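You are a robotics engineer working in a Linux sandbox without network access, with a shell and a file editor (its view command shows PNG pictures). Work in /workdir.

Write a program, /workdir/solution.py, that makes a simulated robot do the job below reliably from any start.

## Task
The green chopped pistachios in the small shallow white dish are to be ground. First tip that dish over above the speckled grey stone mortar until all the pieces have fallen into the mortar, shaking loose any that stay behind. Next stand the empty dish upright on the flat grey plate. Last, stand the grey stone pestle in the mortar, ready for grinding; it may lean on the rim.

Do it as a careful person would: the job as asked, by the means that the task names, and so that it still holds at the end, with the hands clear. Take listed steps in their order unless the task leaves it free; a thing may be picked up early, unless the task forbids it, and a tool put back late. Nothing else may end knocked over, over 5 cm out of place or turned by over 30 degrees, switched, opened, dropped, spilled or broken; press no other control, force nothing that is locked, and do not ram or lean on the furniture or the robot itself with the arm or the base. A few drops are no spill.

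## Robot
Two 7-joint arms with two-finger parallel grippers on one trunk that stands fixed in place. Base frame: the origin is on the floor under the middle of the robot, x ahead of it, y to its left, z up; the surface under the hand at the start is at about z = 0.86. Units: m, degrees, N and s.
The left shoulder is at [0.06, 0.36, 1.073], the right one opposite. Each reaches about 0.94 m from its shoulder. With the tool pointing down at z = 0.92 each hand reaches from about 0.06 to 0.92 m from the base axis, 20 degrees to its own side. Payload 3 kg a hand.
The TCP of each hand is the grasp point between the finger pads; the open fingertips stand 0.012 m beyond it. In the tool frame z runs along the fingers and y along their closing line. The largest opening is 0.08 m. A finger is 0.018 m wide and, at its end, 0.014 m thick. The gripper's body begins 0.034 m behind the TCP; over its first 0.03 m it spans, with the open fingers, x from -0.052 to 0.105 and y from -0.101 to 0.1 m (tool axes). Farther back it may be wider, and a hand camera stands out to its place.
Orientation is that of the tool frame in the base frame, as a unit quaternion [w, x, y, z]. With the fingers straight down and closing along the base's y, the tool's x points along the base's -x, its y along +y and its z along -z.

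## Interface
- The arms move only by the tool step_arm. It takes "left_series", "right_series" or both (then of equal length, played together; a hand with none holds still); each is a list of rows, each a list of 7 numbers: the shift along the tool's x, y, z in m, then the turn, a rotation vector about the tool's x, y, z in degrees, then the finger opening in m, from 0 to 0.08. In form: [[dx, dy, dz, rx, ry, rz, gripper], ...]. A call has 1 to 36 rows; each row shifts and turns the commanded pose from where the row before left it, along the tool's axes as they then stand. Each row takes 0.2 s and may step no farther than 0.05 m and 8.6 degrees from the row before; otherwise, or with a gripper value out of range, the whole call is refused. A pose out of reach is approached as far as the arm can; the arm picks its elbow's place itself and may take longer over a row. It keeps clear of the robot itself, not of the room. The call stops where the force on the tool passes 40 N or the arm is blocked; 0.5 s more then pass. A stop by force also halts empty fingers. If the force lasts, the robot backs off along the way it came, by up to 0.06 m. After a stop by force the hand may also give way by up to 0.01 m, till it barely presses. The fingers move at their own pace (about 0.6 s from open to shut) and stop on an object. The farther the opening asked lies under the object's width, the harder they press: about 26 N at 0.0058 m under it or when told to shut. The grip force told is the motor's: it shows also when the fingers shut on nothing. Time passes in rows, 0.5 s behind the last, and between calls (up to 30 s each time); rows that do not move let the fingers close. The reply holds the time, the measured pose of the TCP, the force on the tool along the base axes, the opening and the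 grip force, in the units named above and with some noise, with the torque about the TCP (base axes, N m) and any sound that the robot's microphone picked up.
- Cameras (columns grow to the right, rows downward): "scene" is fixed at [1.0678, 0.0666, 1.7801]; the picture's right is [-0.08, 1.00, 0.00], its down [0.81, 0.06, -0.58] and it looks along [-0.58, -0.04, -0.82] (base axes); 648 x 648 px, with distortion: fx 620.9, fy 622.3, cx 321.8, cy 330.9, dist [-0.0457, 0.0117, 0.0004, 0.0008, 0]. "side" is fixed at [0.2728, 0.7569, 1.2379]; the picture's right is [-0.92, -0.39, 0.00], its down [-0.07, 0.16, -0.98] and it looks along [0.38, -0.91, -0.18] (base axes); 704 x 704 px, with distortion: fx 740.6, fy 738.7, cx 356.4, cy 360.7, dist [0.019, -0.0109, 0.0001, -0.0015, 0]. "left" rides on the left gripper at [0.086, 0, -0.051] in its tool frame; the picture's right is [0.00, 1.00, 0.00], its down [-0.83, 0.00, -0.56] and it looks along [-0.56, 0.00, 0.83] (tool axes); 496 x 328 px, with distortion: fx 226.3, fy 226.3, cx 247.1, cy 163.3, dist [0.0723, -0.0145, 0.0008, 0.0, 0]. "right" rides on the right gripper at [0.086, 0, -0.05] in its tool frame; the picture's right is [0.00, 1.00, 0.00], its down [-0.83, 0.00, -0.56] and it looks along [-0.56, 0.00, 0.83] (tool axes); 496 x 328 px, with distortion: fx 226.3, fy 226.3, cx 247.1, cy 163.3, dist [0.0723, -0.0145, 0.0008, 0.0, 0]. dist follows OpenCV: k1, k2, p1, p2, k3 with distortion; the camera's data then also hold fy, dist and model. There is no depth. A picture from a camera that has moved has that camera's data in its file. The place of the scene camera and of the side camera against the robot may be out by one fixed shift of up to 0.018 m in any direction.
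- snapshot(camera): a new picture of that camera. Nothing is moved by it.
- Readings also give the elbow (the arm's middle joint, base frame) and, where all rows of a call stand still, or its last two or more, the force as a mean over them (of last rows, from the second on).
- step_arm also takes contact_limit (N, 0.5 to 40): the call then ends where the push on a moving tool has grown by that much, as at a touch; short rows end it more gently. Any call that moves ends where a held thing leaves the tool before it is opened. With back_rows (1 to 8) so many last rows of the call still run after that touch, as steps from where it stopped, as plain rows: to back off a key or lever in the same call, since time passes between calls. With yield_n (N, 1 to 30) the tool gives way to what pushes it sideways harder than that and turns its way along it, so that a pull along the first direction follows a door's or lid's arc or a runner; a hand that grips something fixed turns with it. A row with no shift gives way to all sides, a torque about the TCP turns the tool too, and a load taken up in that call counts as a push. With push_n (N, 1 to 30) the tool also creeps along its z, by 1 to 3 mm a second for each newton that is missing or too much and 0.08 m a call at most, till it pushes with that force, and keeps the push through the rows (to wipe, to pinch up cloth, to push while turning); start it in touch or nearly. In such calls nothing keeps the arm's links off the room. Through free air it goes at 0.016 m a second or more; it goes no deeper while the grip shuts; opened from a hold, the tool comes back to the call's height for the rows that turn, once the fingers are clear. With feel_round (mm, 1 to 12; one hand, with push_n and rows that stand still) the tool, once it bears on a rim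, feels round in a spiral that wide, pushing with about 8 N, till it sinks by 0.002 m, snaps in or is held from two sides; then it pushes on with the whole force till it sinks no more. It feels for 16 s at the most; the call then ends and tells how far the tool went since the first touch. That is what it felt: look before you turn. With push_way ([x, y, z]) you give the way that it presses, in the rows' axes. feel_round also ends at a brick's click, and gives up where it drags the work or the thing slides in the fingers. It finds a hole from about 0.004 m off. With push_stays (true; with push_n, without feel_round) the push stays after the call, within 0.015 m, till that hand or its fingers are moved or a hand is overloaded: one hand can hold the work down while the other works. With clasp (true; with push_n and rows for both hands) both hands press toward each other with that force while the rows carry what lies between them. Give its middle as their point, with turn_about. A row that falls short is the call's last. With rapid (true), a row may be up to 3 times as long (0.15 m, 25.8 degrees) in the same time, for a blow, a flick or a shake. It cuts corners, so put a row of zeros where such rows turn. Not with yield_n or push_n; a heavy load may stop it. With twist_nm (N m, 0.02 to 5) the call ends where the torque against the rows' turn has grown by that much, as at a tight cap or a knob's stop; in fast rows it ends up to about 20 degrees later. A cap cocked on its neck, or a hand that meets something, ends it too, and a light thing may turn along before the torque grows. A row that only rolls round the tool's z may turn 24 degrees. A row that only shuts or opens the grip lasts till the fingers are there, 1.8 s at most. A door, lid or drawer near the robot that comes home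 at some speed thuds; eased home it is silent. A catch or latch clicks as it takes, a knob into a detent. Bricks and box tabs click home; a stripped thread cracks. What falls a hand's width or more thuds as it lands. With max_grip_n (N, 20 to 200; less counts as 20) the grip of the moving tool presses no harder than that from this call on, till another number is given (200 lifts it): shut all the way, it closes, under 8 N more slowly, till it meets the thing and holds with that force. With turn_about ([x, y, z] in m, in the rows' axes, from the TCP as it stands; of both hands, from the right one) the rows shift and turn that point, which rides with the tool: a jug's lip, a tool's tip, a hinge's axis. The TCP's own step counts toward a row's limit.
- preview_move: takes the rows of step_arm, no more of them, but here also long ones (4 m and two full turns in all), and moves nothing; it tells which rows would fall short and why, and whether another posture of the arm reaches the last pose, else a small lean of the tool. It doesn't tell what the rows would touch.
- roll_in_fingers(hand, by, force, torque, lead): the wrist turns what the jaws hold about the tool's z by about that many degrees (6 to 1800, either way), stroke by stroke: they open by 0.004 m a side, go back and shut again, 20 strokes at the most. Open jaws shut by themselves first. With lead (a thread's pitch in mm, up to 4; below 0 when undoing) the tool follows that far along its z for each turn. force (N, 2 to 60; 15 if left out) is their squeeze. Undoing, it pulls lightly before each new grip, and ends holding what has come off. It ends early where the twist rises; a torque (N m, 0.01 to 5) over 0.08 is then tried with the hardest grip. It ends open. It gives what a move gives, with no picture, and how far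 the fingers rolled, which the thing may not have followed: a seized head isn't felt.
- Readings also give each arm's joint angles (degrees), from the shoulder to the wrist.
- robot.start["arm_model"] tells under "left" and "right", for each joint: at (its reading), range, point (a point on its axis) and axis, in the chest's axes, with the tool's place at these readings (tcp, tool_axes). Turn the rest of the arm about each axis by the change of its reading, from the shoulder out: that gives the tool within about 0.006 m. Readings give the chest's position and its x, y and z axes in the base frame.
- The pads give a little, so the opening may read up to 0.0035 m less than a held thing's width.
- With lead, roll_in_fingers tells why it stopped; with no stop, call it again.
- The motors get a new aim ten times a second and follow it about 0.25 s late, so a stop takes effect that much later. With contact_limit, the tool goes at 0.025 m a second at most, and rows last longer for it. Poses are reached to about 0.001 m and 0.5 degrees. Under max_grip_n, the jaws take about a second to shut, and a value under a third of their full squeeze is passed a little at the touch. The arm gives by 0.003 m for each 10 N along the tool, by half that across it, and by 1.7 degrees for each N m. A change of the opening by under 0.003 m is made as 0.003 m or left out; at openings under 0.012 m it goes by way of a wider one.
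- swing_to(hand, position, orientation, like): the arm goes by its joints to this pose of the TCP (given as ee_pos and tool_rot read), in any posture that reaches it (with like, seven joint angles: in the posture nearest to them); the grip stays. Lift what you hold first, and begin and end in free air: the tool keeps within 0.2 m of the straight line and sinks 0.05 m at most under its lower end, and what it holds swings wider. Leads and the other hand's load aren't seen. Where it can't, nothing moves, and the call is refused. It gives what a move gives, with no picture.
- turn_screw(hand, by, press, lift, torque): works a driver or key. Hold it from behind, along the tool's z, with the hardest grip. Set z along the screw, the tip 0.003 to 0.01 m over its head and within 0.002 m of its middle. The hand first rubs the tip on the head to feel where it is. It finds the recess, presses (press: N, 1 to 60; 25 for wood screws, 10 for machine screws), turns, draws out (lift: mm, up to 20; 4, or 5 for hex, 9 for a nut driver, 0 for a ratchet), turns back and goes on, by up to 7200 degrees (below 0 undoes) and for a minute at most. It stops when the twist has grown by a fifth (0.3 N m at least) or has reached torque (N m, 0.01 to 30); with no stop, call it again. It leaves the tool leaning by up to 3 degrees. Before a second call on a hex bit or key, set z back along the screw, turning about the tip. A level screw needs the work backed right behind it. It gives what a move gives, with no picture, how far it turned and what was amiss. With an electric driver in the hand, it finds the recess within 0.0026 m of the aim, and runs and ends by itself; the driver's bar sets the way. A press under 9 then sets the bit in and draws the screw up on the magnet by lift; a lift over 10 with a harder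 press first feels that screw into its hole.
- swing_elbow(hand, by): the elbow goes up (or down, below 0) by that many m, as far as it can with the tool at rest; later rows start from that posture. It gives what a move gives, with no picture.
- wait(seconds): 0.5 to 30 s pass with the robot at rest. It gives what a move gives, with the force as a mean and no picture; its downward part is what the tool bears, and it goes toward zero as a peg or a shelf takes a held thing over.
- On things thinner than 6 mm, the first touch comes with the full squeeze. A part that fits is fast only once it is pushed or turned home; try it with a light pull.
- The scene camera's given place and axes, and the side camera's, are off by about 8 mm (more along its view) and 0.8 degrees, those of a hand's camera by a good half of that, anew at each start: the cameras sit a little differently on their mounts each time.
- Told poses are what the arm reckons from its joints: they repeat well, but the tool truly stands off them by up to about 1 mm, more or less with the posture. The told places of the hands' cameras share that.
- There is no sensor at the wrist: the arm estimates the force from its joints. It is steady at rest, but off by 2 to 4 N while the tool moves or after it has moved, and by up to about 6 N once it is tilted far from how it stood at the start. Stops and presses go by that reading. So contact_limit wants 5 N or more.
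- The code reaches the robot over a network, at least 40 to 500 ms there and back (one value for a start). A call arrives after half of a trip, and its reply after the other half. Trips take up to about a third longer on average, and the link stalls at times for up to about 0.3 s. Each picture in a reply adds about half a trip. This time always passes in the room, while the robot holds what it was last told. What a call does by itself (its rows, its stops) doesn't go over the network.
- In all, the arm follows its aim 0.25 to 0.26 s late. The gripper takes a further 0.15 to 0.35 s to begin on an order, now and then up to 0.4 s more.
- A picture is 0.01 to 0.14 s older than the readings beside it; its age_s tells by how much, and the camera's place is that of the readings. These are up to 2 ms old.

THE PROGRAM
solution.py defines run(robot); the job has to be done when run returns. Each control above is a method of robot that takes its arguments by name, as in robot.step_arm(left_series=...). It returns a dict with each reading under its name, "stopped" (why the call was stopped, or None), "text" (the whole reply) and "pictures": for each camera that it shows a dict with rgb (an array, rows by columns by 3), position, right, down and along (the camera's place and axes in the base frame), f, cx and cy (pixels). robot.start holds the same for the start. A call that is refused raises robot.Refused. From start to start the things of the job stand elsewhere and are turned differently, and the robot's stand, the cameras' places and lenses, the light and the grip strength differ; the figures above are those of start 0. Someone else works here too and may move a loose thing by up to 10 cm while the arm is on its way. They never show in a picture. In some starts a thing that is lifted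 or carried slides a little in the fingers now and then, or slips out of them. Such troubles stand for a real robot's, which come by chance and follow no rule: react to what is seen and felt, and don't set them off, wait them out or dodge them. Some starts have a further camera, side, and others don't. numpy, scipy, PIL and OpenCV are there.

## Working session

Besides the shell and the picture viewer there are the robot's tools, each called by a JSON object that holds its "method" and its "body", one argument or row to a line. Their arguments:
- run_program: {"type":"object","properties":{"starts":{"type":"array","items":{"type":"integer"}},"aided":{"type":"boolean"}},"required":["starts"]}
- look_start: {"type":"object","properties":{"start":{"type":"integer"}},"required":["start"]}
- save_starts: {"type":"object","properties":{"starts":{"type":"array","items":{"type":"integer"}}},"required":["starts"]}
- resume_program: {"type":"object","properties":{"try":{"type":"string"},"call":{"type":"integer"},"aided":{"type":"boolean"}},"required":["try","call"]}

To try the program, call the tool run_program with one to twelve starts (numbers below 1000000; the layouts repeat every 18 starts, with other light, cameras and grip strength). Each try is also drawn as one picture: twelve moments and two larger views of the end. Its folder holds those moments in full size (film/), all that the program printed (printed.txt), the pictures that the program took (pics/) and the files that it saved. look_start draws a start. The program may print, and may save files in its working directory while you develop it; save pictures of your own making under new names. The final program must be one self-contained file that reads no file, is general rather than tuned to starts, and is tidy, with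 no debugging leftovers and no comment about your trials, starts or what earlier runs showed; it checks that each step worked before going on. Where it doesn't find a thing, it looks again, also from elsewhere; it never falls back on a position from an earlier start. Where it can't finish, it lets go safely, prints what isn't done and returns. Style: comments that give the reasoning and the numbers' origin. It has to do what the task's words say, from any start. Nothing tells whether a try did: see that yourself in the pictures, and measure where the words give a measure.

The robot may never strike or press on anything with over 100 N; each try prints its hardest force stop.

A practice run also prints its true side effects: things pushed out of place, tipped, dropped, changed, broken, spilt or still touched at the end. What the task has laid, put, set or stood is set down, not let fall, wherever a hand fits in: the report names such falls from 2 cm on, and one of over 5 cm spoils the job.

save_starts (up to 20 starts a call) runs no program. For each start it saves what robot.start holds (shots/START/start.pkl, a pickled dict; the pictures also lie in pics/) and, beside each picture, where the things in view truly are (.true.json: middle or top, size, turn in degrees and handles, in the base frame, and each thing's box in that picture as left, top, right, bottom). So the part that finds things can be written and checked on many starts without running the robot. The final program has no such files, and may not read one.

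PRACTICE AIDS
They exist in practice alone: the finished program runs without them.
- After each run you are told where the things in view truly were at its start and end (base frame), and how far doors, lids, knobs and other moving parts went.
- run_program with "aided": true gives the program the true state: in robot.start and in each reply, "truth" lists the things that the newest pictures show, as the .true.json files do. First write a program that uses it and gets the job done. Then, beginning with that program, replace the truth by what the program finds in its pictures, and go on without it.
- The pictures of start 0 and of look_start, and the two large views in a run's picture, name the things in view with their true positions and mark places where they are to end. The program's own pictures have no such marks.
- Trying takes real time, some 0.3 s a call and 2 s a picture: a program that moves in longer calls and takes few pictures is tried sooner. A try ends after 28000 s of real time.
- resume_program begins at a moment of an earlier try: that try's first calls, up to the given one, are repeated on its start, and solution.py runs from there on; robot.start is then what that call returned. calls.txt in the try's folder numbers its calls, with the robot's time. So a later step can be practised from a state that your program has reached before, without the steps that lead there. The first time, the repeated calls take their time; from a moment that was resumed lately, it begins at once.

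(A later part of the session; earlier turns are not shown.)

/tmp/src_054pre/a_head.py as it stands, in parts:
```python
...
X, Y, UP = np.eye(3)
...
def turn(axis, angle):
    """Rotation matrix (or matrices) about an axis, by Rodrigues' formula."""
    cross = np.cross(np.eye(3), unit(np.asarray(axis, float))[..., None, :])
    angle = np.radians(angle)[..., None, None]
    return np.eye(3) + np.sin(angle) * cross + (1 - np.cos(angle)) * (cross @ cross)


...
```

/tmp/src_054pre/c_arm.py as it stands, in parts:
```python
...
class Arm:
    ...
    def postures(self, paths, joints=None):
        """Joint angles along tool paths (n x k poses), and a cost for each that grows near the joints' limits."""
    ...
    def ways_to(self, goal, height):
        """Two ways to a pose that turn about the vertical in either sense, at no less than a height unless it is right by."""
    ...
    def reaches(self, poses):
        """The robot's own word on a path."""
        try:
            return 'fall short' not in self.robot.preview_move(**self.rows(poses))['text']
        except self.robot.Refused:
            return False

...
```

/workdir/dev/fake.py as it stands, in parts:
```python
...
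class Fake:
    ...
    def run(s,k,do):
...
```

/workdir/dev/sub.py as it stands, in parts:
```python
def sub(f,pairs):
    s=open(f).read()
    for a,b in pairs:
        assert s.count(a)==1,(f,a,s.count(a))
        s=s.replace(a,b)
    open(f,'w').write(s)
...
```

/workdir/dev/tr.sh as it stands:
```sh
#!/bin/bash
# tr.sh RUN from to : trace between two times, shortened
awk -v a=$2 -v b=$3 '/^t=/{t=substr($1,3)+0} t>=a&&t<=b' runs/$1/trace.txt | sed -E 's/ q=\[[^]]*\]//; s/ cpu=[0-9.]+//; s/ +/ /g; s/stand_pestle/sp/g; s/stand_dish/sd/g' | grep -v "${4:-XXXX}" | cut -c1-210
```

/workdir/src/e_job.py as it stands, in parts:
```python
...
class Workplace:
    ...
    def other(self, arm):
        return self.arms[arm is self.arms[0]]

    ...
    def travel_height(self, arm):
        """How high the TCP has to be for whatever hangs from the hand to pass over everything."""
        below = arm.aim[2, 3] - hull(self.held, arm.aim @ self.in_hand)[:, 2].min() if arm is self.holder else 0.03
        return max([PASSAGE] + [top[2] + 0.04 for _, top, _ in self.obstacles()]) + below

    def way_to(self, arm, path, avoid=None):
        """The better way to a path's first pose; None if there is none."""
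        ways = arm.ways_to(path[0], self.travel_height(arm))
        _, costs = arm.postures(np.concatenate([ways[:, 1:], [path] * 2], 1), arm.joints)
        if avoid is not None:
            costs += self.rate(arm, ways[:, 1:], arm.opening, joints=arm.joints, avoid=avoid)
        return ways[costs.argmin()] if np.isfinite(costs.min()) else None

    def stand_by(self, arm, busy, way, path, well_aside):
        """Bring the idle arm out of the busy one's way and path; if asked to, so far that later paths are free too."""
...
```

```bash
cd /workdir; export OMP_NUM_THREADS=1; python dev/fake.py q 15 >/dev/null; grep -v "^ *find\|held dish\|held pestle" /tmp/fake/trace.txt | sed -n 1,48p | cut -c1-120
```

```text
t=3.7 r stand_by<set_out<take<slide<slide<pour n=16 p=[0.3, -0.7, 1.273] w=0.08 G=0 F=0 q=[-61 -24   5 114   2  90 -57] 
t=6.6 l set_out<take<slide<slide<pour n=12 p=[0.83, 0.245, 1.014] w=0.08 G=0 F=0 q=[ 10  40   4  72 -28  59 -62]   
t=7.3 l grip<take<slide<slide<pour n=1 p=[0.83, 0.245, 1.014] w=0.018 G=0 F=0 q=[ 10  40   4  72 -28  59 -62]   
t=8.8 l take<slide<slide<pour n=5 p=[0.855, 0.275, 0.928] w=0.018 G=0 F=0 q=[  7  50   4  68 -30  53 -62]   
t=10.7 l take<slide<slide<pour n=7 p=[0.866, 0.287, 0.891] w=0.018 G=0 F=0 q=[  6  55   4  65 -31  51 -62]   
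t=11.4 l grip<take<slide<slide<pour n=1 p=[0.866, 0.287, 0.891] w=0.0045 G=0 F=0 q=[  6  55   4  65 -31  51 -62]   
t=17.9 l take<slide<slide<pour n=30 p=[0.686, 0.287, 0.891] w=0.0045 G=0 F=0 q=[  5  24   4 116 -42  34 -44] held err=[0
t=18.6 l grip<release<slide<slide<pour n=1 p=[0.686, 0.287, 0.891] w=0.018 G=0 F=0 q=[  5  24   4 116 -42  34 -44]   
t=20.1 l release<slide<slide<pour n=5 p=[0.673, 0.272, 0.937] w=0.018 G=0 F=0 q=[  7  18   4 118 -38  37 -47]   
t=21.6 l release<slide<slide<pour n=5 p=[0.673, 0.272, 1.02] w=0.018 G=0 F=0 q=[  8  11   4 116 -31  46 -55]   
slide dish gain 3: cost 9.5 -> 0.3 [0.91 0.29] -> [0.73 0.29]
no slide dish: cost 0.3
t=23.7 l set_out<take<pour n=8 p=[0.688, 0.219, 1.019] w=0.018 G=0 F=0 q=[ 12  17   4 105 -20  56  -3]   
t=24.4 l grip<take<pour n=1 p=[0.688, 0.219, 1.019] w=0.018 G=0 F=0 q=[ 12  17   4 105 -20  56  -3]   
t=25.9 l take<pour n=5 p=[0.701, 0.242, 0.928] w=0.018 G=0 F=0 q=[  9  25   4 107 -24  46   0]   
t=27.8 l take<pour n=7 p=[0.707, 0.252, 0.889] w=0.018 G=0 F=0 q=[  8  30   4 106 -26  42   1]   
t=28.5 l grip<take<pour n=1 p=[0.707, 0.252, 0.889] w=0.0045 G=0 F=0 q=[  8  30   4 106 -26  42   1]   
t=30.0 l take<pour n=5 p=[0.707, 0.252, 0.919] w=0.0045 G=0 F=0 q=[  8  27   4 106 -25  45  -1] held err=[ 0.4  0.3 -0.3
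t=31.9 l set_out<carry<pour n=7 p=[0.774, 0.058, 1.015] w=0.0045 G=0 F=0 q=[ 25  55   4  43 -19  86  14] held err=[ 0.2 
t=38.2 l pour n=29 p=[0.799, 0.152, 1.084] w=0.0045 G=0 F=0 q=[ -2  70   4  44 102 111 -17] held err=[-0.1  0.4 -0.3] ti
    pieces #10 0.00
t=40.3 l pour n=8 p=[0.778, 0.074, 1.052] w=0.0045 G=0 F=0 q=[  8  49   4  56  51  84 -15] held err=[-0.   0.3  0.2] til
Trying again: there is no way for the hand to its next place.
t=44.0 l set_out<carry<let_go<recover n=16 p=[0.66, -0.005, 0.906] w=0.0045 G=0 F=0 q=[ 30  47   4  70 -10  78  67] held
t=45.9 l lower<let_go<recover n=7 p=[0.66, -0.005, 0.887] w=0.0045 G=0 F=0 q=[ 30  49   4  70 -10  76  67] held err=[-0.
t=46.6 l grip<release<let_go<recover n=1 p=[0.66, -0.005, 0.887] w=0.018 G=0 F=0 q=[ 30  49   4  70 -10  76  67]   
t=48.1 l release<let_go<recover n=5 p=[0.667, -0.017, 0.935] w=0.018 G=0 F=0 q=[ 31  49   4  62 -10  83  67]   
t=49.6 l release<let_go<recover n=5 p=[0.647, -0.003, 1.02] w=0.018 G=0 F=0 q=[31 39  4 66 -9 89 66]   
t=51.7 l swing_home<retire<recover n=8 p=[0.601, 0.028, 1.16] w=0.018 G=0 F=0 q=[ 31  26   4  67  -9 101  64]   
t=55.7 swing left None
t=59.7 swing right None
t=62.2 l stand_by<set_out<take<stand_dish n=10 p=[0.3, 0.7, 1.273] w=0.018 G=0 F=0 q=[-60 -24   4 114   2  90 -56]   
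t=64.1 r set_out<take<stand_dish n=7 p=[0.601, 0.098, 1.016] w=0.08 G=0 F=0 q=[ 40  34   5  77 -19  74  21]   
t=64.8 r grip<take<stand_dish n=1 p=[0.601, 0.098, 1.016] w=0.018 G=0 F=0 q=[ 40  34   5  77 -19  74  21]   
t=66.3 r take<stand_dish n=5 p=[0.614, 0.075, 0.925] w=0.018 G=0 F=0 q=[ 38  38   5  84 -21  63  23]   
t=68.2 r take<stand_dish n=7 p=[0.62, 0.065, 0.886] w=0.018 G=0 F=0 q=[ 37  41   5  86 -23  58  23]   
t=68.9 r grip<take<stand_dish n=1 p=[0.62, 0.065, 0.886] w=0.0045 G=0 F=0 q=[ 37  41   5  86 -23  58  23]   
t=70.4 r take<stand_dish n=5 p=[0.62, 0.065, 0.916] w=0.0045 G=0 F=0 q=[ 37  39   5  85 -22  61  22] held err=[ 0.4 -0.3
t=72.9 r set_out<carry<stand_dish n=10 p=[0.636, -0.112, 1.015] w=0.0045 G=0 F=0 q=[ 22  25   5  91 -11  78  60] held er
t=74.6 r stand_dish n=6 p=[0.621, -0.138, 0.911] w=0.0045 G=0 F=0 q=[ 20  27   5 103 -13  64  62] held err=[ 0. -0.  0.]
t=76.5 r lower<stand_dish n=7 p=[0.621, -0.138, 0.892] w=0.0045 G=0 F=0 q=[ 19  29   5 103 -13  62  62] held err=[ 0. -0
t=77.2 r grip<release<stand_dish n=1 p=[0.621, -0.138, 0.892] w=0.018 G=0 F=0 q=[ 19  29   5 103 -13  62  62]   
t=78.7 r release<stand_dish n=5 p=[0.628, -0.126, 0.94] w=0.018 G=0 F=0 q=[ 20  27   5  99 -12  68  61]   
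t=80.0 r release<stand_dish n=4 p=[0.628, -0.126, 1.02] w=0.018 G=0 F=0 q=[ 21  22   5  94 -11  77  59]   
    pieces #16 0.00
t=83.7 r stand_by<set_out<take<slide<slide<stand_pestle n=16 p=[0.3, -0.7, 1.273] w=0.018 G=0 F=0 q=[-61 -24   5 114   2
t=86.6 l set_out<take<slide<slide<stand_pestle n=12 p=[0.617, 0.373, 1.017] w=0.018 G=0 F=0 q=[ -4  10   4 112  -5  67  
t=87.3 l grip<take<slide<slide<stand_pestle n=1 p=[0.617, 0.373, 1.017] w=0.066 G=0 F=0 q=[ -4  10   4 112  -5  67  83] 
```

```bash
cd /workdir; export OMP_NUM_THREADS=1; cat runs/053_start123/printed.txt; sed -n 120,209p src/c_arm.py; cat > /tmp/dbg.py <<'E'
import sys; sys.argv=['x']; __name__='dbg'
exec(open('dev/fake.py').read())
J=G['Job']; so=J.set_out
def set_out(self,options,well_aside=False):
    options=list(options)
    try: return so(self,options,well_aside)
    except G['OutOfReach']:
        o=sorted(options,key=lambda o:o[0]); sys.stderr.write(f'{len(o)} options, costs {[round(float(x[0]),1) for x in o[:14]]}\n')
        for x in o[:10]:
            if np.isfinite(x[0]):
                w=self.way_to(x[1],x[2]); sys.stderr.write(f'{x[2][0][:3,3].round(2)} way {w is not None} '+(str(self.stand_by(self.other(x[1]),x[1],w,x[2],False))+' '+str(x[1].reaches(np.concatenate([w,x[2]]))) if w is not None else '')+'\n')
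        raise
J.set_out=set_out
f=Fake(15); os.chdir('/tmp/fake'); import io,contextlib
with contextlib.redirect_stdout(io.StringIO()): run(f)
E
python /tmp/dbg.py
```

```text
t=22.7 the dish has shifted in the fingers.
t=144.2 The job is done.
pestle lean 27 radial 41
        elbow = carried(links[..., 3, :, :], self.points[3:4])
        wrist = carried(links[..., 4, :, :], self.points[5:6])
        inward = links[..., 4, None, :3, :3] @ self.axes[5] * self.inward
        forearm = wrist + FOREARM[:, :1] * (elbow - wrist) + FOREARM[:, 1:2] * inward
        return (np.concatenate([carried(links[..., 6, :, :] @ self.tool, hand[:, :3]), forearm], -2),
                np.concatenate([hand[:, 3], FOREARM[:, 2]]))

    def body(self):
        """The balls as the arm now stands; the measured pose takes the model's error out."""
        centres, radii = self.balls(self.joints, self.width)
        return carried(self.pose @ inv(self.links(self.joints)[-1] @ self.tool), centres), radii

    def raised(self, place, height):
        """A pose brought up to a height, and as much nearer as eases an arm that is close to being stretched."""
        rise = UP * max(height - place[2, 3], 0)
        wrist = carried(place, WRIST[None])[0] - self.shoulder
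        level = np.sqrt(max(norm(wrist) - 0.012, EASY_REACH) ** 2 - (wrist + rise)[2] ** 2)
        return shift(rise - unit(wrist * [1, 1, 0]) * max(norm(wrist[:2]) - level, 0)) @ place

    def ways_to(self, goal, height):
        """Two ways to a pose that turn about the vertical in either sense, at no less than a height unless it is right by."""
        right_by = apart(goal[:3, 3], self.aim[:3, 3]) < 0.02 and norm(rotation_vector(goal @ inv(self.aim))) < 15
        start, end = [place if right_by else self.raised(place, height) for place in (self.aim, goal)]
        fractions = np.linspace(0, 1, 10)
        short = twist(end @ inv(start))
        ways = []
        for angle in (short, short - np.copysign(360, short)):
            way = between(start, pose(turn(UP, -angle) @ end[:3, :3], end[:3, 3]), fractions)
            way[:, :3, :3] = turn(UP, angle * fractions) @ way[:, :3, :3]
            ways.append(way)
        return np.array(ways)

    def rows(self, poses):
        steps = inv(np.concatenate([[self.aim], poses[:-1]])) @ poses
        return {self.side + '_series': np.column_stack([steps[:, :3, 3], rotation_vector(steps), np.full(len(steps), self.opening)]).tolist()}

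    def reaches(self, poses):
        """The robot's own word on a path."""
        try:
            return 'fall short' not in self.robot.preview_move(**self.rows(poses))['text']
        except self.robot.Refused:
            return False

    def play(self, poses, **options):
        """One row for each pose; gives the reason if the arm did not get through them."""
        try:
            reply = self.robot.step_arm(**self.rows(poses), **options)
        except self.robot.Refused as refusal:
            return str(refusal)
        self.note(reply)
        # Poses are reached to about 0.001 m and 0.5 degrees; a greater miss means that the aim is not known.
        miss = max(norm((self.pose - poses[-1])[:3, 3]) / 0.0015, norm(rotation_vector(inv(self.pose) @ poses[-1])))
        self.aim = poses[-1] if miss < 1 and not reply['stopped'] else self.pose
        return reply['stopped'] or ('it fell short' if miss > 5 else None)

    def move(self, keys, pace, **options):
        """Go through key poses in straight lines, at one pace or at one for each; gives the reason if the arm was stopped."""
        keys = np.array([self.aim, *np.reshape(keys, (-1, 4, 4))])
        steps = inv(keys[:-1]) @ keys[1:]
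        rows = np.cumsum([0, *np.max(np.transpose(norm([steps[:, :3, 3], rotation_vector(steps)], axis=2)) / pace + 1e-6, 1)])
        marks = np.interp(np.linspace(0, rows[-1], int(np.ceil(rows[-1] - 0.02)) + 1)[1:], rows, range(len(keys)))
        poses = [between(keys[int(mark)], keys[int(np.ceil(mark))], [mark % 1])[0] for mark in marks]
        for first in range(0, len(poses), 36):
            stopped = self.play(np.array(poses[first:first + 36]), **options)
            if stopped:
                return stopped
        return None

    def go(self, keys, pace, **options):
        stopped = self.move(keys, pace, **options)
        if stopped:
            raise Trouble(f'the {self.side} arm stopped: {stopped}')

    def grip(self, opening, **options):
        self.opening = opening
        self.play(self.aim[None], **options)

    def at_home(self):
        return np.abs(self.aim - self.rest).max() < 0.02

    def swing_home(self):
        """Back to the pose and posture of the start, from high enough for the swing to sink and stray."""
        if not self.at_home():
            self.move(self.raised(self.aim, 1.16), STEADY)
        if not self.at_home() and self.pose[2, 3] > 1.12:
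            start = self.robot.start
            with contextlib.suppress(self.robot.Refused):
                self.note(self.robot.swing_to(hand=self.side, position=start[self.side + '_ee_pos'],
                                              orientation=start[self.side + '_tool_rot'], like=self.zero.tolist()))
                self.aim = self.pose48 options, costs [1.5, 1.5, 1.6, 1.7, 1.9, 1.9, 2.2, 2.2, 2.3, 2.6, 3.0, 3.0, 3.4, 3.8]
[ 0.6  -0.1   1.02] way False 
[ 0.62 -0.11  1.02] way False 
[ 0.58 -0.11  1.02] way False 
[ 0.64 -0.11  1.02] way False 
[ 0.62 -0.09  1.02] way False 
[ 0.6  -0.08  1.02] way False 
[ 0.65 -0.09  1.02] way False 
[ 0.58 -0.09  1.02] way False 
[ 0.65 -0.12  1.02] way False 
[ 0.57 -0.11  1.02] way False 
```

```bash
cd /workdir; grep -l "no way" runs/04[8-9]*/printed.txt runs/05*/printed.txt; grep -h "no way" runs/04[8-9]*/printed.txt runs/05*/printed.txt | head; export OMP_NUM_THREADS=1; cat >> /tmp/dbg.py <<'E'
E
python - <<'E'
s=open('/tmp/dbg.py').read()
s=s.replace("        for x in o[:10]:\n","        arm=o[0][1]; ways=arm.ways_to(o[0][2][0],self.travel_height(arm)); q,c=arm.postures(ways[:,1:],arm.joints); sys.stderr.write(str(q.round())+str(c)+str(ways[0][:,:3,3].round(3))+'\\n')\n        for x in o[:0]:\n")
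open('/tmp/dbg.py','w').write(s)
E
python /tmp/dbg.py
```

```text
runs/048_start106/printed.txt
t=34.8 there is no way for the hand to its next place.
t=73.5 there is no way for the hand to its next place.
t=103.2 there is no way for the hand to its next place.48 options, costs [1.5, 1.5, 1.6, 1.7, 1.9, 1.9, 2.2, 2.2, 2.3, 2.6, 3.0, 3.0, 3.4, 3.8]
[[[  11.   63.    4.   27.   41.  106.  -13.]
  [  15.   69.    4.   27.   32.  118.  -22.]
  [  20.   66.    4.   27.   20.  120.  -39.]
  [  25.   61.    4.   27.    9.  115.  -57.]
  [  30.   57.    4.   27.    1.  111.  -74.]
  [  32.   40.    4.   56.   -3.   91.  -90.]
  [  33.   31.    4.   73.   -2.   76. -106.]
  [  34.   26.    4.   83.    3.   65. -125.]
  [  35.   23.    4.   87.   13.   60. -147.]]

 [[  13.   28.    4.   87.   50.   56.   -3.]
  [  20.   21.    4.   98.   39.   36.   25.]
  [  24.   19.    4.  101.   10.   30.   70.]
  [  27.   20.    4.   96.   -9.   41.  108.]
  [  31.   24.    4.   87.  -13.   58.  133.]
  [  33.   29.    4.   77.   -9.   71.  154.]
  [  33.   31.    4.   72.   -2.   77.  174.]
  [  33.   29.    4.   77.    6.   72.  193.]
  [  35.   23.    4.   87.   13.   60.  213.]]][inf inf][[ 0.761  0.076  1.085]
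 [ 0.743  0.057  1.085]
 [ 0.725  0.037  1.085]
 [ 0.708  0.017  1.085]
 [ 0.69  -0.003  1.085]
 [ 0.672 -0.023  1.085]
 [ 0.654 -0.043  1.085]
 [ 0.636 -0.063  1.085]
 [ 0.619 -0.083  1.085]
 [ 0.601 -0.103  1.085]]
```

```bash
cd /workdir; export OMP_NUM_THREADS=1; python - <<'E'
exec(open('dev/sub.py').read())
sub('src/c_arm.py',[
('''"""Two ways to a pose that turn about the vertical in either sense, at no less than a height unless it is right by."""''',
 '''"""Ways to a pose, at no less than a height unless it is right by.

        They turn about the vertical in either sense: the first two evenly, the others late, when a tipped hand is righted.
        """'''),
("""        for angle in (short, short - np.copysign(360, short)):
""","""        for lateness, angle in itertools.product((1, 3), (short, short - np.copysign(360, short))):
"""),
("turn(UP, angle * fractions) @","turn(UP, angle * fractions ** lateness) @"),
])
sub('src/e_job.py',[
('''"""The better way to a path's first pose; None if there is none."""''','''"""The best way to a path's first pose; None if there is none.  Turning late takes longer, so it is a last resort."""'''),
("""        _, costs = arm.postures(np.concatenate([ways[:, 1:], [path] * 2], 1), arm.joints)
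""","""        costs = arm.postures(np.concatenate([ways[:, 1:], [path] * len(ways)], 1), arm.joints)[1] + [0, 0, 10, 10]
"""),
])
E
./build.sh truth; (python dev/fake.py q 0 1 2 3 4 5 6 7 8 > /tmp/f1.txt 2>&1 & python dev/fake.py q 9 10 11 12 13 14 15 16 17 > /tmp/f2.txt 2>&1; wait); cat /tmp/f1.txt /tmp/f2.txt | grep -v "job is done\|pestle lean" | cut -c1-60; ./build.sh log
```

```text
1801 solution.py
t=89.6 == 0 cpu 8.0 sim 90 ['no slide dish: cost 3.0', 'slid
t=86.2 == 1 cpu 3.5 sim 86 ['slide dish gain 3: cost 9.6 -> 
t=104.7 == 2 cpu 8.6 sim 105 ['slide dish gain 3: cost 4.9 -
t=91.8 == 3 cpu 4.9 sim 92 ['slide dish gain 3: cost 8.9 -> 
t=86.8 == 4 cpu 7.4 sim 87 ['no slide dish: cost 0.2', 'slid
t=74.9 == 5 cpu 2.7 sim 75 ['no slide dish: cost 1.5', 'no s
t=95.7 == 6 cpu 7.6 sim 96 ['no slide dish: cost 1.9', 'slid
t=91.4 == 7 cpu 6.2 sim 91 ['no slide dish: cost 0.6', 'slid
t=93.3 == 8 cpu 5.3 sim 93 ['no slide dish: cost 0.3', 'slid
t=94.1 == 9 cpu 5.6 sim 94 ['no slide dish: cost 2.6', 'slid
t=98.7 == 10 cpu 7.6 sim 99 ['slide dish gain 3: cost 10.3 -
t=103.7 == 11 cpu 8.1 sim 104 ['slide dish gain 3: cost 6.4 
t=104.7 == 12 cpu 6.2 sim 105 ['slide dish gain 3: cost 10.4
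t=87.4 == 13 cpu 5.6 sim 87 ['no slide dish: cost 0.2', 'sli
t=75.9 == 14 cpu 2.8 sim 76 ['no slide dish: cost 0.3', 'no 
t=110.1 == 15 cpu 6.7 sim 110 ['slide dish gain 3: cost 9.5 
t=95.0 == 16 cpu 7.3 sim 95 ['no slide dish: cost 3.2', 'sli
t=94.4 == 17 cpu 6.5 sim 94 ['no slide dish: cost 0.5', 'sli
1801 solution.py
```

{"method": "run_program", "body": {
  "starts": [127,128,129,136,137,138,141,132],
  "aided": true
}}

```text
start 127: the program ran to its end; ended at 137 s after 87 calls; force stops 0; side effects: none; picture: runs/054_start127/film.png
truly, at the start (base frame, m): dish of chopped pistachios middle [0.902, 0.285, 0.875], turned 21.0 degrees; mortar middle [0.542, 0.06, 0.905], turned -108.0 degrees; side plate middle [0.542, -0.156, 0.87], turned -80.0 degrees; pestle middle [0.706, 0.179, 0.879], turned -96.0 degrees; mortar top [0.542, 0.06, 0.884], turned -108.0 degrees
truly, at the end (base frame, m): dish of chopped pistachios middle [0.542, -0.154, 0.881], turned -36.0 degrees; mortar middle [0.542, 0.06, 0.905], turned -108.0 degrees; side plate middle [0.542, -0.156, 0.87], turned -80.0 degrees; pestle middle [0.543, 0.02, 0.954], turned 90.0 degrees; mortar top [0.542, 0.06, 0.884], turned -108.0 degrees
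truly, parts that move: kitchen scale tare button slides from 0 (shut) to 2 (open) mm: -0 at the start, -0 to -0 on the way, -0 at the end; utensil drawer slides from 0 (shut) to 340 (open) mm: 0 at the start, 0 to 0 on the way, 0 at the end
t=133.2 The job is done.
pestle lean 27 radial 40

start 128: the program ran to its end; ended at 308 s after 197 calls; force stops 0; side effects: none; picture: runs/054_start128/film.png
truly, at the start (base frame, m): dish of chopped pistachios middle [0.871, 0.272, 0.875], turned 4.0 degrees; mortar middle [0.602, 0.093, 0.905], turned 108.0 degrees; side plate middle [0.652, -0.226, 0.87], turned -101.0 degrees; pestle middle [0.581, 0.333, 0.879], turned -28.0 degrees; mortar top [0.602, 0.093, 0.884], turned 108.0 degrees
truly, at the end (base frame, m): dish of chopped pistachios middle [0.65, -0.226, 0.881], turned -117.0 degrees; mortar middle [0.602, 0.093, 0.905], turned 108.0 degrees; side plate middle [0.652, -0.226, 0.87], turned -101.0 degrees; pestle middle [0.58, 0.059, 0.954], turned 60.0 degrees; mortar top [0.602, 0.093, 0.884], turned 108.0 degrees
truly, parts that move: kitchen scale tare button slides from 0 (shut) to 2 (open) mm: -0 at the start, -0 to -0 on the way, -0 at the end; utensil drawer slides from 0 (shut) to 340 (open) mm: 0 at the start, 0 to 0 on the way, 0 at the end
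t=48.0 the dish has shifted in the fingers.
t=156.3 the left arm stopped: stopped in row 28 (left hand): the held thing left the tool.
t=200.9 the left arm stopped: stopped in row 7 (left hand): the held thing left the tool.
t=225.7 the left arm stopped: stopped in row 27 (left hand): the held thing left the tool.
t=303.4 The job is done.
pestle lean 27 radial 40

start 129: the program ran to its end; ended at 277 s after 215 calls; force stops 0; side effects: none; picture: runs/054_start129/film.png
truly, at the start (base frame, m): dish of chopped pistachios middle [0.85, 0.273, 0.875], turned -161.0 degrees; mortar middle [0.74, 0.001, 0.905], turned -70.0 degrees; side plate middle [0.55, -0.383, 0.87], turned -101.0 degrees; pestle middle [0.555, 0.139, 0.879], turned 59.0 degrees; mortar top [0.74, 0.001, 0.884], turned -70.0 degrees
truly, at the end (base frame, m): dish of chopped pistachios middle [0.548, -0.382, 0.881], turned 94.0 degrees; mortar middle [0.74, 0.001, 0.905], turned -70.0 degrees; side plate middle [0.55, -0.383, 0.87], turned -101.0 degrees; pestle middle [0.709, -0.019, 0.955], turned 37.0 degrees; mortar top [0.74, 0.001, 0.884], turned -70.0 degrees
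truly, parts that move: kitchen scale tare button slides from 0 (shut) to 2 (open) mm: -0 at the start, -0 to -0 on the way, -0 at the end; utensil drawer slides from 0 (shut) to 340 (open) mm: 0 at the start, 0 to 0 on the way, 0 at the end
t=106.3 the left arm stopped: stopped in row 9 (left hand): the held thing left the tool.
t=132.2 the left arm stopped: stopped in row 5 (left hand): the held thing left the tool.
t=150.0 the left arm stopped: stopped in row 3 (left hand): the held thing left the tool.
t=159.0 the pestle is no longer where it was.
t=173.2 the left arm stopped: stopped in row 4 (left hand): the held thing left the tool.
t=188.3 the left arm stopped: stopped in row 3 (left hand): the held thing left the tool.
t=213.8 the left arm stopped: stopped in row 4 (left hand): the held thing left the tool.
t=229.0 the pestle is no longer where it was.
t=276.6 The job is done.
pestle lean 24 radial 37

start 136: the program ran to its end; ended at 172 s after 121 calls; force stops 0; side effects: none; picture: runs/054_start136/film.png
truly, at the start (base frame, m): dish of chopped pistachios middle [0.922, 0.275, 0.875], turned -134.0 degrees; mortar middle [0.543, -0.009, 0.905], turned 126.0 degrees; side plate middle [0.572, -0.285, 0.87], turned -156.0 degrees; pestle middle [0.694, 0.042, 0.879], turned 91.0 degrees; mortar top [0.543, -0.009, 0.884], turned 126.0 degrees
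truly, at the end (base frame, m): dish of chopped pistachios middle [0.568, -0.279, 0.881], turned -158.0 degrees; mortar middle [0.543, -0.009, 0.905], turned 126.0 degrees; side plate middle [0.572, -0.285, 0.87], turned -156.0 degrees; pestle middle [0.545, -0.044, 0.956], turned 91.0 degrees; mortar top [0.543, -0.009, 0.884], turned 126.0 degrees
truly, parts that move: kitchen scale tare button slides from 0 (shut) to 2 (open) mm: -0 at the start, -0 to -0 on the way, -0 at the end; utensil drawer slides from 0 (shut) to 340 (open) mm: 0 at the start, 0 to 0 on the way, 0 at the end
t=50.1 the dish has shifted in the fingers.
t=168.7 The job is done.
pestle lean 22 radial 35

start 137: the program ran to its end; ended at 554 s after 345 calls; force stops 1, the hardest at 40 N; side effects: none; picture: runs/054_start137/film.png
truly, at the start (base frame, m): dish of chopped pistachios middle [0.861, 0.221, 0.875], turned -135.0 degrees; mortar middle [0.686, 0.021, 0.905], turned 170.0 degrees; side plate middle [0.611, -0.3, 0.87], turned 88.0 degrees; pestle middle [0.692, 0.172, 0.879], turned 168.0 degrees; mortar top [0.686, 0.021, 0.884], turned 170.0 degrees
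truly, at the end (base frame, m): dish of chopped pistachios middle [0.611, -0.3, 0.881], turned -128.0 degrees; mortar middle [0.686, 0.021, 0.905], turned 170.0 degrees; side plate middle [0.611, -0.3, 0.87], turned 88.0 degrees; pestle middle [0.722, 0.02, 0.957], turned -180.0 degrees; mortar top [0.686, 0.021, 0.884], turned 170.0 degrees
truly, parts that move: kitchen scale tare button slides from 0 (shut) to 2 (open) mm: -0 at the start, -0 to -0 on the way, -0 at the end; utensil drawer slides from 0 (shut) to 340 (open) mm: 0 at the start, 0 to 0 on the way, 0 at the end
t=51.2 the dish has shifted in the fingers.
t=79.6 the left arm stopped: stopped in row 4 (left hand): the held thing left the tool.
t=97.4 the dish has shifted in the fingers.
t=551.2 The job is done.
pinches 10 litter 4.3
pestle lean 19 radial 36

start 138: the program ran to its end; ended at 145 s after 104 calls; force stops 0; side effects: none; picture: runs/054_start138/film.png
truly, at the start (base frame, m): dish of chopped pistachios middle [0.923, 0.226, 0.875], turned 108.0 degrees; mortar middle [0.762, 0.055, 0.905], turned -61.0 degrees; side plate middle [0.598, -0.368, 0.87], turned 101.0 degrees; pestle middle [0.717, 0.338, 0.879], turned -13.0 degrees
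truly, at the end (base frame, m): dish of chopped pistachios middle [0.598, -0.37, 0.881], turned 25.0 degrees; mortar middle [0.762, 0.055, 0.905], turned -61.0 degrees; side plate middle [0.598, -0.368, 0.87], turned 101.0 degrees; pestle middle [0.729, 0.033, 0.954], turned 30.0 degrees
truly, parts that move: kitchen scale tare button slides from 0 (shut) to 2 (open) mm: -0 at the start, -0 to -0 on the way, -0 at the end; utensil drawer slides from 0 (shut) to 340 (open) mm: 0 at the start, 0 to 0 on the way, 0 at the end; linen drawer slides from 0 (shut) to 340 (open) mm: 0 at the start, 0 to 0 on the way, 0 at the end
t=143.6 The job is done.
pestle lean 27 radial 40

start 141: the program ran to its end; ended at 143 s after 98 calls; force stops 0; side effects: none; picture: runs/054_start141/film.png
truly, at the start (base frame, m): dish of chopped pistachios middle [0.907, 0.287, 0.875], turned -47.0 degrees; mortar middle [0.787, 0.108, 0.905], turned 20.0 degrees; side plate middle [0.601, -0.173, 0.87], turned -136.0 degrees; pestle middle [0.597, 0.374, 0.879], turned 107.0 degrees
truly, at the end (base frame, m): dish of chopped pistachios middle [0.603, -0.174, 0.881], turned 150.0 degrees; mortar middle [0.787, 0.108, 0.905], turned 20.0 degrees; side plate middle [0.601, -0.173, 0.87], turned -136.0 degrees; pestle middle [0.786, 0.148, 0.954], turned -91.0 degrees
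truly, parts that move: utensil drawer slides from 0 (shut) to 340 (open) mm: 0 at the start, 0 to 0 on the way, 0 at the end; kitchen scale tare button slides from 0 (shut) to 2 (open) mm: -0 at the start, -0 to -0 on the way, -0 at the end
t=141.4 The job is done.
pestle lean 27 radial 40

start 132: the program ran to its end; ended at 129 s after 83 calls; force stops 0; side effects: none; picture: runs/054_start132/film.png
truly, at the start (base frame, m): dish of chopped pistachios middle [0.819, 0.074, 0.875], turned -20.0 degrees; mortar middle [0.638, 0.018, 0.905], turned 175.0 degrees; side plate middle [0.605, -0.3, 0.87], turned -173.0 degrees; pestle middle [0.876, 0.247, 0.879], turned -159.0 degrees; mortar top [0.638, 0.018, 0.884], turned 175.0 degrees
truly, at the end (base frame, m): dish of chopped pistachios middle [0.603, -0.299, 0.881], turned 129.0 degrees; mortar middle [0.638, 0.018, 0.905], turned 175.0 degrees; side plate middle [0.605, -0.3, 0.87], turned -173.0 degrees; pestle middle [0.654, 0.049, 0.956], turned -119.0 degrees; mortar top [0.638, 0.018, 0.884], turned 175.0 degrees
truly, parts that move: utensil drawer slides from 0 (shut) to 340 (open) mm: 0 at the start, 0 to 0 on the way, 0 at the end; kitchen scale tare button slides from 0 (shut) to 2 (open) mm: -0 at the start, -0 to -0 on the way, -0 at the end
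t=127.2 The job is done.
pestle lean 22 radial 35
```

```bash
cd /workdir; dev/tr.sh 054_start137 14 135 "find\|held dish\|set_out" | cut -c1-150 | head -70; grep -n "stopped\|pinch " runs/054_start137/trace.txt | cut -c1-200 | head -30
```

```text
t=14.8 l take<slide<slide<pour n=5 p=[0.8093, 0.2202, 0.9277] w=0.0178 G=0.0 F=[-1.4, 2.1, -0.6] 
t=16.1 l take<slide<slide<pour n=1 p=[0.8092, 0.2201, 0.9281] w=0.0178 G=0.0 F=[-1.3, 2.0, 0.0] 
t=18.4 l take<slide<slide<pour n=7 p=[0.8205, 0.2206, 0.8899] w=0.0178 G=0.1 F=[-2.1, 1.1, 1.2] 
t=20.4 l grip<take<slide<slide<pour n=1 p=[0.8205, 0.2207, 0.8898] w=0.004 G=16.8 F=[-2.0, 1.3, 0.8] 
t=25.1 l take<slide<slide<pour n=20 p=[0.716, 0.2802, 0.8896] w=0.004 G=16.4 F=[-0.4, 0.0, 2.7] held err=[0.8 0.1 0.4] tilt=1 
t=26.4 l grip<release<slide<slide<pour n=1 p=[0.7165, 0.2808, 0.8885] w=0.018 G=0.0 F=[-1.8, 0.8, 0.0] 
t=28.1 l release<slide<slide<pour n=5 p=[0.7023, 0.2804, 0.9359] w=0.018 G=0.0 F=[-2.1, 1.2, 0.0] 
t=29.8 l release<slide<slide<pour n=5 p=[0.7022, 0.2805, 1.0197] w=0.018 G=0.1 F=[-1.8, 2.0, -0.9] 
slide dish gain 3: cost 5.7 -> 1.1 [0.86 0.21] -> [0.76 0.28]
no slide dish: cost 1.1
t=36.4 l grip<take<pour n=1 p=[0.7019, 0.3348, 1.0191] w=0.018 G=0.1 F=[-1.8, -0.7, -0.8] 
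t=38.4 l take<pour n=5 p=[0.7198, 0.3154, 0.9278] w=0.018 G=0.0 F=[-1.2, 0.2, 0.6] 
t=39.6 l take<pour n=1 p=[0.7197, 0.3163, 0.9274] w=0.018 G=0.1 F=[-1.2, -0.4, 0.3] 
t=41.9 l take<pour n=7 p=[0.7274, 0.3079, 0.8892] w=0.018 G=0.0 F=[-0.9, 0.3, 1.2] 
t=44.2 l grip<take<pour n=1 p=[0.7274, 0.308, 0.8894] w=0.0032 G=16.8 F=[-0.9, 0.0, 1.2] 
t=45.3 l grip<better_pinch<take<pour n=1 p=[0.7274, 0.308, 0.8894] w=0.0184 G=0.0 F=[-1.0, 0.0, 1.2] 
t=47.0 l better_pinch<take<pour n=5 p=[0.7346, 0.3136, 0.8892] w=0.0184 G=0.0 F=[-2.5, -0.1, -0.7] 
t=49.0 l grip<better_pinch<take<pour n=1 p=[0.7346, 0.3141, 0.8894] w=0.0046 G=17.1 F=[-2.4, -0.5, -0.1] 
t=51.2 l take<pour n=5 p=[0.7343, 0.3137, 0.9192] w=0.0042 G=15.7 F=[-1.0, -0.2, -1.4] held err=[0.2 0.3 7.9] tilt=1 
Trying again: the dish has shifted in the fingers.
t=54.8 l let_go<recover n=5 p=[0.7331, 0.3156, 0.8978] w=0.0042 G=15.7 F=[-0.9, 0.1, 0.5] held err=[ 1.3 -2. -1.2] tilt=1 
t=56.1 l grip<release<let_go<recover n=1 p=[0.7331, 0.3156, 0.8979] w=0.0184 G=0.1 F=[-0.9, 0.4, 1.3] 
t=57.8 l release<let_go<recover n=5 p=[0.7251, 0.3277, 0.9457] w=0.0184 G=0.0 F=[-1.1, 0.4, -0.9] 
t=59.3 l release<let_go<recover n=4 p=[0.725, 0.3275, 1.0191] w=0.0184 G=0.0 F=[-1.0, -0.6, -0.2] 
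no slide dish: cost 1.0
t=62.9 l grip<take<pour n=1 p=[0.7004, 0.3343, 1.0191] w=0.0184 G=0.0 F=[0.0, 0.4, 1.3] 
t=65.1 l take<pour n=5 p=[0.7185, 0.3164, 0.927] w=0.0184 G=0.1 F=[-0.2, -0.2, 0.6] 
t=66.3 l take<pour n=1 p=[0.7184, 0.3165, 0.9273] w=0.0184 G=0.1 F=[-0.4, -0.2, 0.5] 
t=68.6 l take<pour n=7 p=[0.7258, 0.3083, 0.8893] w=0.0184 G=0.0 F=[-1.3, 1.1, 0.2] 
t=70.8 l grip<take<pour n=1 p=[0.7257, 0.3083, 0.8894] w=0.0036 G=16.9 F=[-1.6, 0.9, -0.3] 
t=71.9 l grip<better_pinch<take<pour n=1 p=[0.7257, 0.3083, 0.8894] w=0.0176 G=0.1 F=[-1.7, 1.0, 0.0] 
t=73.6 l better_pinch<take<pour n=5 p=[0.7326, 0.3142, 0.8892] w=0.0176 G=0.0 F=[-1.5, -0.3, -0.1] 
t=75.8 l grip<better_pinch<take<pour n=1 p=[0.7327, 0.3143, 0.8893] w=0.0044 G=17.0 F=[-1.5, -1.2, 0.7] 
t=77.5 l take<pour n=5 p=[0.7325, 0.3142, 0.919] w=0.0044 G=17.2 F=[-1.3, 0.4, -1.8] held err=[ 1.1 -0.5 -0.1] tilt=1 
Trying again: the left arm stopped: stopped in row 4 (left hand): the held thing left the tool; the commanded pose is now the measured one.
t=80.5 l grip<recover n=1 p=[0.7315, 0.2966, 1.0232] w=0.0 G=21.8 F=[-1.0, 0.6, -0.1] held err=[ 29.4 -67.9 133.1] tilt=0 
no slide dish: cost 0.3
t=84.5 l grip<take<pour n=1 p=[0.6819, 0.3943, 1.0194] w=0.018 G=0.0 F=[-1.1, 0.3, 0.7] 
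t=86.5 l take<pour n=5 p=[0.6942, 0.371, 0.9276] w=0.018 G=0.0 F=[-2.1, -0.8, 0.9] 
t=87.8 l take<pour n=1 p=[0.6943, 0.3711, 0.9277] w=0.018 G=0.0 F=[-2.1, -0.6, 1.0] 
t=90.0 l take<pour n=7 p=[0.6991, 0.3611, 0.8891] w=0.018 G=0.1 F=[-0.5, 1.2, -0.4] 
t=92.1 l grip<take<pour n=1 p=[0.6992, 0.3611, 0.8893] w=0.004 G=17.7 F=[-0.5, 1.3, -0.1] 
t=93.8 l take<pour n=5 p=[0.6993, 0.3614, 0.9197] w=0.004 G=17.4 F=[-0.6, 1.1, -0.4] held err=[-0.2 -0.9 0.6] tilt=0 
Trying again: the dish has shifted in the fingers.
t=103.2 l lower<let_go<recover n=7 p=[0.5546, -0.0543, 0.8925] w=0.0028 G=15.5 F=[-2.0, 0.8, -0.4] held err=[ 0.1 -2.3 -1.8] tilt=0 
t=104.3 l grip<release<let_go<recover n=1 p=[0.5546, -0.0543, 0.8926] w=0.0176 G=0.1 F=[-1.7, 0.7, -0.4] 
t=106.0 l release<let_go<recover n=5 p=[0.551, -0.0408, 0.9406] w=0.0176 G=0.1 F=[-0.1, -0.5, -0.1] 
t=107.7 l release<let_go<recover n=5 p=[0.5509, -0.0404, 1.0212] w=0.0176 G=0.1 F=[0.4, -0.6, -0.3] 
no slide dish: cost 1.1
t=120.7 r grip<take<pour n=1 p=[0.5845, -0.1668, 1.0171] w=0.0178 G=0.1 F=[-1.1, -0.6, 0.6] 
t=122.7 r take<pour n=5 p=[0.5785, -0.1403, 0.9285] w=0.0178 G=0.0 F=[-0.2, -0.2, 1.1] 
t=123.9 r take<pour n=1 p=[0.5774, -0.1392, 0.9285] w=0.0178 G=0.0 F=[0.0, -0.2, 0.1] 
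t=126.2 r take<pour n=7 p=[0.5742, -0.1286, 0.89] w=0.0178 G=0.0 F=[0.2, 0.3, 1.5] 
t=128.3 r grip<take<pour n=1 p=[0.5742, -0.1287, 0.8902] w=0.0032 G=16.9 F=[0.3, 0.1, 1.5] 
t=129.4 r grip<better_pinch<take<pour n=1 p=[0.5743, -0.1287, 0.8901] w=0.0182 G=0.1 F=[0.1, 0.3, 1.4] 
t=131.1 r better_pinch<take<pour n=5 p=[0.5822, -0.125, 0.89] w=0.0182 G=0.1 F=[-0.3, 0.3, 0.6] 
t=133.1 r grip<better_pinch<take<pour n=1 p=[0.583, -0.1246, 0.8901] w=0.0044 G=17.0 F=[-0.3, 0.1, 0.7] 
t=134.8 r take<pour n=5 p=[0.5827, -0.1248, 0.9206] w=0.0044 G=17.4 F=[-1.3, -0.3, -1.4] held err=[0.9 1.4 1.3] tilt=0 
59:t=79.6 l set_out<carry<pour n=11 p=[0.7315, 0.2967, 1.0231] w=0.0 G=15.2 F=[-0.9, -0.1, -0.2] q=[ -4  20   7 101  14  52  22] held err=[ 29.3 -67.8 132.9] tilt=0 stopped in row 4 (left hand): the h
60:Trying again: the left arm stopped: stopped in row 4 (left hand): the held thing left the tool; the commanded pose is now the measured one.
107:t=156.0 r lower<let_go<gather n=7 p=[0.6174, -0.1106, 0.8919] w=0.0028 G=17.1 F=[0.0, 0.1, 1.6] q=[ 27  30  -6 101  13  63 -60] held err=[-0.9 -3.8  0.8] tilt=1 stopped in row 7 (right hand): the 
124:pinch 0 at [0.775 0.25 ] litter 9.6 -> 18.8 hoped 18.0
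136:pinch 1 at [0.77  0.315] litter 18.8 -> 19.9 hoped 17.0
148:pinch 2 at [0.77  0.315] litter 19.9 -> 17.1 hoped 14.7
160:pinch 3 at [0.765 0.3  ] litter 17.1 -> 14.6 hoped 11.4
172:pinch 4 at [0.76 0.28] litter 14.6 -> 15.7 hoped 11.4
184:pinch 5 at [0.76 0.28] litter 15.7 -> 25.2 hoped 21.0
190:t=324.9 r grip<pinch_up<pinch_up<gather n=1 p=[0.776, -0.0611, 0.8732] w=0.0496 G=0.2 F=[-0.5, 0.7, 3.2] q=[ 22  56   1  61  -1  63 -82]  stopped in row 1 (right hand): the force on the tool passe
197:pinch 6 at [ 0.775 -0.06 ] litter 25.2 -> 16.9 hoped 12.7
198:pinch [0.915 0.18 ] there is no way for the hand to its next place
211:pinch 7 at [0.76 0.28] litter 16.9 -> 5.6 hoped 4.6
223:pinch 8 at [0.775 0.335] litter 5.6 -> 5.5 hoped 4.1
235:pinch 9 at [0.71  0.285] litter 5.5 -> 4.4 hoped 3.3
262:t=462.7 r lower<stand_dish n=7 p=[0.6126, -0.342, 0.9038] w=0.0024 G=15.1 F=[0.6, 0.0, 1.5] q=[ 27  17 -29 125  35  46 -27] held err=[ 0.9 -0.3  4.5] tilt=1 stopped in row 7 (right hand): the forc
301:t=537.7 l lower<stand_pestle n=10 p=[0.7422, 0.0204, 1.0214] w=0.0272 G=28.1 F=[-0.3, 0.3, -2.5] q=[  11   44   25   66  -20   71 -145] held err=[17.2 -0.5 -1.1] tilt=70 PES r=35 z=97 az=0 ln=26 l
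```

```bash
cd /workdir; dev/tr.sh 054_start129 90 230 "find\|set_out" | grep -v "grip<take.*G=0\.\|release" | cut -c1-170 | head -60
```

```text
slide pestle gain 3: cost 3.9 -> 0.4 [0.58 0.19] -> [0.71 0.22]
no slide pestle: cost 0.3
t=98.4 l take<sp n=5 p=[0.6013, 0.1733, 0.9168] w=0.0558 G=0.0 F=[-0.2, -0.4, 1.0] 
t=99.7 l take<sp n=1 p=[0.6005, 0.1711, 0.9168] w=0.0558 G=0.0 F=[0.5, -0.3, 0.0] 
t=101.9 l take<sp n=7 p=[0.6011, 0.1717, 0.8766] w=0.0558 G=0.1 F=[-1.0, -0.2, 0.5] 
t=104.1 l grip<take<sp n=1 p=[0.6011, 0.1717, 0.8764] w=0.0272 G=19.8 F=[-0.8, -0.5, 0.4] 
t=106.3 l take<sp n=34 p=[0.6127, 0.1753, 0.9265] w=0.0211 G=0.1 F=[-0.6, 1.2, -0.5] held err=[-27.9 -12. -14.8] tilt=0 stopped in row 9 (left hand): the held thing left 
Trying again: the left arm stopped: stopped in row 9 (left hand): the held thing left the tool; the commanded pose is now the measured one.
t=107.1 l grip<recover n=1 p=[0.6127, 0.1753, 0.9266] w=0.0 G=17.0 F=[-0.6, 1.2, -0.9] held err=[-27.9 -12. -14.7] tilt=0 
t=108.3 l grip<recover n=1 p=[0.6127, 0.1753, 0.9266] w=0.015 G=0.1 F=[-0.5, 1.3, -0.9] 
t=109.9 l recover n=5 p=[0.6094, 0.1735, 1.0195] w=0.015 G=0.2 F=[0.2, -0.2, -0.8] 
no slide pestle: cost 0.3
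t=115.8 l take<sp n=5 p=[0.6005, 0.1719, 0.9166] w=0.056 G=0.1 F=[-0.5, 0.4, 0.7] 
t=117.2 l take<sp n=1 p=[0.5993, 0.1685, 0.9158] w=0.056 G=0.0 F=[0.7, 0.9, 1.3] 
t=119.4 l take<sp n=7 p=[0.6006, 0.1699, 0.8763] w=0.056 G=0.0 F=[1.2, -0.5, 2.7] 
t=121.5 l grip<take<sp n=1 p=[0.6006, 0.1698, 0.8765] w=0.0274 G=18.8 F=[1.4, -0.7, 2.6] 
t=128.9 l take<sp n=34 p=[0.7109, 0.2221, 1.0203] w=0.0274 G=20.1 F=[0.3, 0.3, -3.2] held err=[0.8 0.7 3.8] tilt=97 
 held pestle #25 q=1.00 err=[-1.3 -0.3 3.8] moved=[ 4. -0. 1.4]
t=130.5 l grip<sp n=1 p=[0.7112, 0.2216, 1.0198] w=0.0272 G=32.2 F=[0.3, 0.6, -3.2] held err=[-1.4 -0.2 3.3] tilt=97 
Trying again: the left arm stopped: stopped in row 5 (left hand): the held thing left the tool; the commanded pose is now the measured one.
t=133.1 l grip<recover n=1 p=[0.6875, 0.1863, 1.1369] w=0.0 G=24.0 F=[-0.3, 0.3, 1.6] held err=[ 9.3 -34.9 137.4] tilt=93 
t=141.6 l take<sp n=5 p=[0.6678, 0.1995, 1.039] w=0.0659 G=0.1 F=[-0.2, -1.3, 2.1] 
t=143.0 l take<sp n=1 p=[0.6688, 0.2016, 1.0393] w=0.0659 G=0.1 F=[-0.9, -1.7, 0.6] 
t=145.2 l take<sp n=7 p=[0.6689, 0.2148, 1.0026] w=0.0659 G=0.1 F=[0.1, -1.0, 1.9] 
t=147.2 l grip<take<sp n=1 p=[0.6689, 0.2151, 1.0024] w=0.0275 G=32.4 F=[-0.2, -0.8, 1.7] 
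t=148.6 l take<sp n=4 p=[0.6687, 0.215, 1.0223] w=0.0275 G=32.5 F=[0.8, 0.3, -3.6] held err=[-2.1 -1. 0.8] tilt=93 
Trying again: the left arm stopped: stopped in row 3 (left hand): the held thing left the tool; the commanded pose is now the measured one.
t=150.8 l grip<recover n=1 p=[0.6705, 0.208, 1.1326] w=0.0 G=25.9 F=[0.7, 0.8, 0.5] held err=[ -3.5 -7.8 131.1] tilt=93 
no slide pestle: cost 2.2
Trying again: the pestle is no longer where it was.
t=166.3 l take<sp n=5 p=[0.6707, 0.2009, 1.0406] w=0.0664 G=0.0 F=[0.4, 0.4, 1.5] 
t=167.7 l take<sp n=1 p=[0.6708, 0.2024, 1.0404] w=0.0664 G=0.0 F=[0.1, 0.3, 1.2] 
t=169.9 l take<sp n=7 p=[0.6709, 0.2167, 1.0024] w=0.0664 G=0.0 F=[0.8, -0.5, 1.1] 
t=171.5 l grip<take<sp n=1 p=[0.6712, 0.2165, 1.0026] w=0.0275 G=33.5 F=[0.4, -0.3, 0.7] 
t=173.2 l take<sp n=4 p=[0.6712, 0.2157, 1.0234] w=0.0 G=25.8 F=[1.0, 0.0, 3.0] held err=[-2.7 -5.3 21.9] tilt=93 stopped in row 4 (left hand): the held thing left the to
Trying again: the left arm stopped: stopped in row 4 (left hand): the held thing left the tool; the commanded pose is now the measured one.
t=174.0 l grip<recover n=1 p=[0.6712, 0.2156, 1.0234] w=0.0 G=25.8 F=[0.9, 0.2, 0.9] held err=[-2.7 -5.4 21.9] tilt=93 
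t=180.3 l take<sp n=5 p=[0.671, 0.2031, 1.0402] w=0.0664 G=0.0 F=[0.0, 0.0, 0.9] 
t=181.6 l take<sp n=1 p=[0.6719, 0.2037, 1.0404] w=0.0664 G=0.1 F=[-0.3, 0.3, 0.7] 
t=183.9 l take<sp n=7 p=[0.6721, 0.2175, 1.0025] w=0.0664 G=0.0 F=[0.4, 0.4, 0.9] 
t=185.4 l grip<take<sp n=1 p=[0.672, 0.2172, 1.0028] w=0.0275 G=32.7 F=[0.3, 0.4, 0.8] 
t=186.9 l take<sp n=4 p=[0.6714, 0.2181, 1.0223] w=0.0275 G=33.0 F=[-0.3, 1.4, -4.8] held err=[-2.6 0.9 1.8] tilt=93 
Trying again: the left arm stopped: stopped in row 3 (left hand): the held thing left the tool; the commanded pose is now the measured one.
t=189.2 l grip<recover n=1 p=[0.672, 0.2148, 1.1183] w=0.0 G=25.2 F=[0.5, 0.2, 0.1] held err=[-87.8 -26.2 176.8] tilt=161 
no slide pestle: cost 1.4
t=196.9 l take<sp n=5 p=[0.8167, 0.2618, 0.9164] w=0.0557 G=0.1 F=[0.3, 0.3, -0.1] 
t=198.5 l take<sp n=2 p=[0.82, 0.2574, 0.9156] w=0.0557 G=0.1 F=[-0.2, 1.7, 0.6] 
t=200.8 l take<sp n=7 p=[0.8185, 0.2563, 0.8762] w=0.0557 G=0.0 F=[0.1, -0.5, 0.5] 
t=203.0 l grip<take<sp n=1 p=[0.8185, 0.2564, 0.8763] w=0.0272 G=19.5 F=[0.3, -0.8, 0.5] 
t=210.6 l take<sp n=34 p=[0.7015, 0.224, 1.0203] w=0.0274 G=19.9 F=[0.7, 0.7, -3.2] held err=[-4.9 -0.1 3.8] tilt=90 
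 held pestle #44 q=1.00 err=[-4.9 -0.1 3.8] moved=[0. 0. 0.]
t=212.1 l grip<sp n=1 p=[0.7018, 0.2242, 1.0203] w=0.0272 G=32.9 F=[1.0, 0.6, -3.4] held err=[-4.6 0.1 3.8] tilt=90 
Trying again: the left arm stopped: stopped in row 4 (left hand): the held thing left the tool; the commanded pose is now the measured one.
t=214.8 l grip<recover n=1 p=[0.705, 0.1679, 1.1362] w=0.0 G=23.7 F=[-1.1, -0.2, 0.2] held err=[ -5.3 -57.4 136.7] tilt=93 
Trying again: the pestle is no longer where it was.
```

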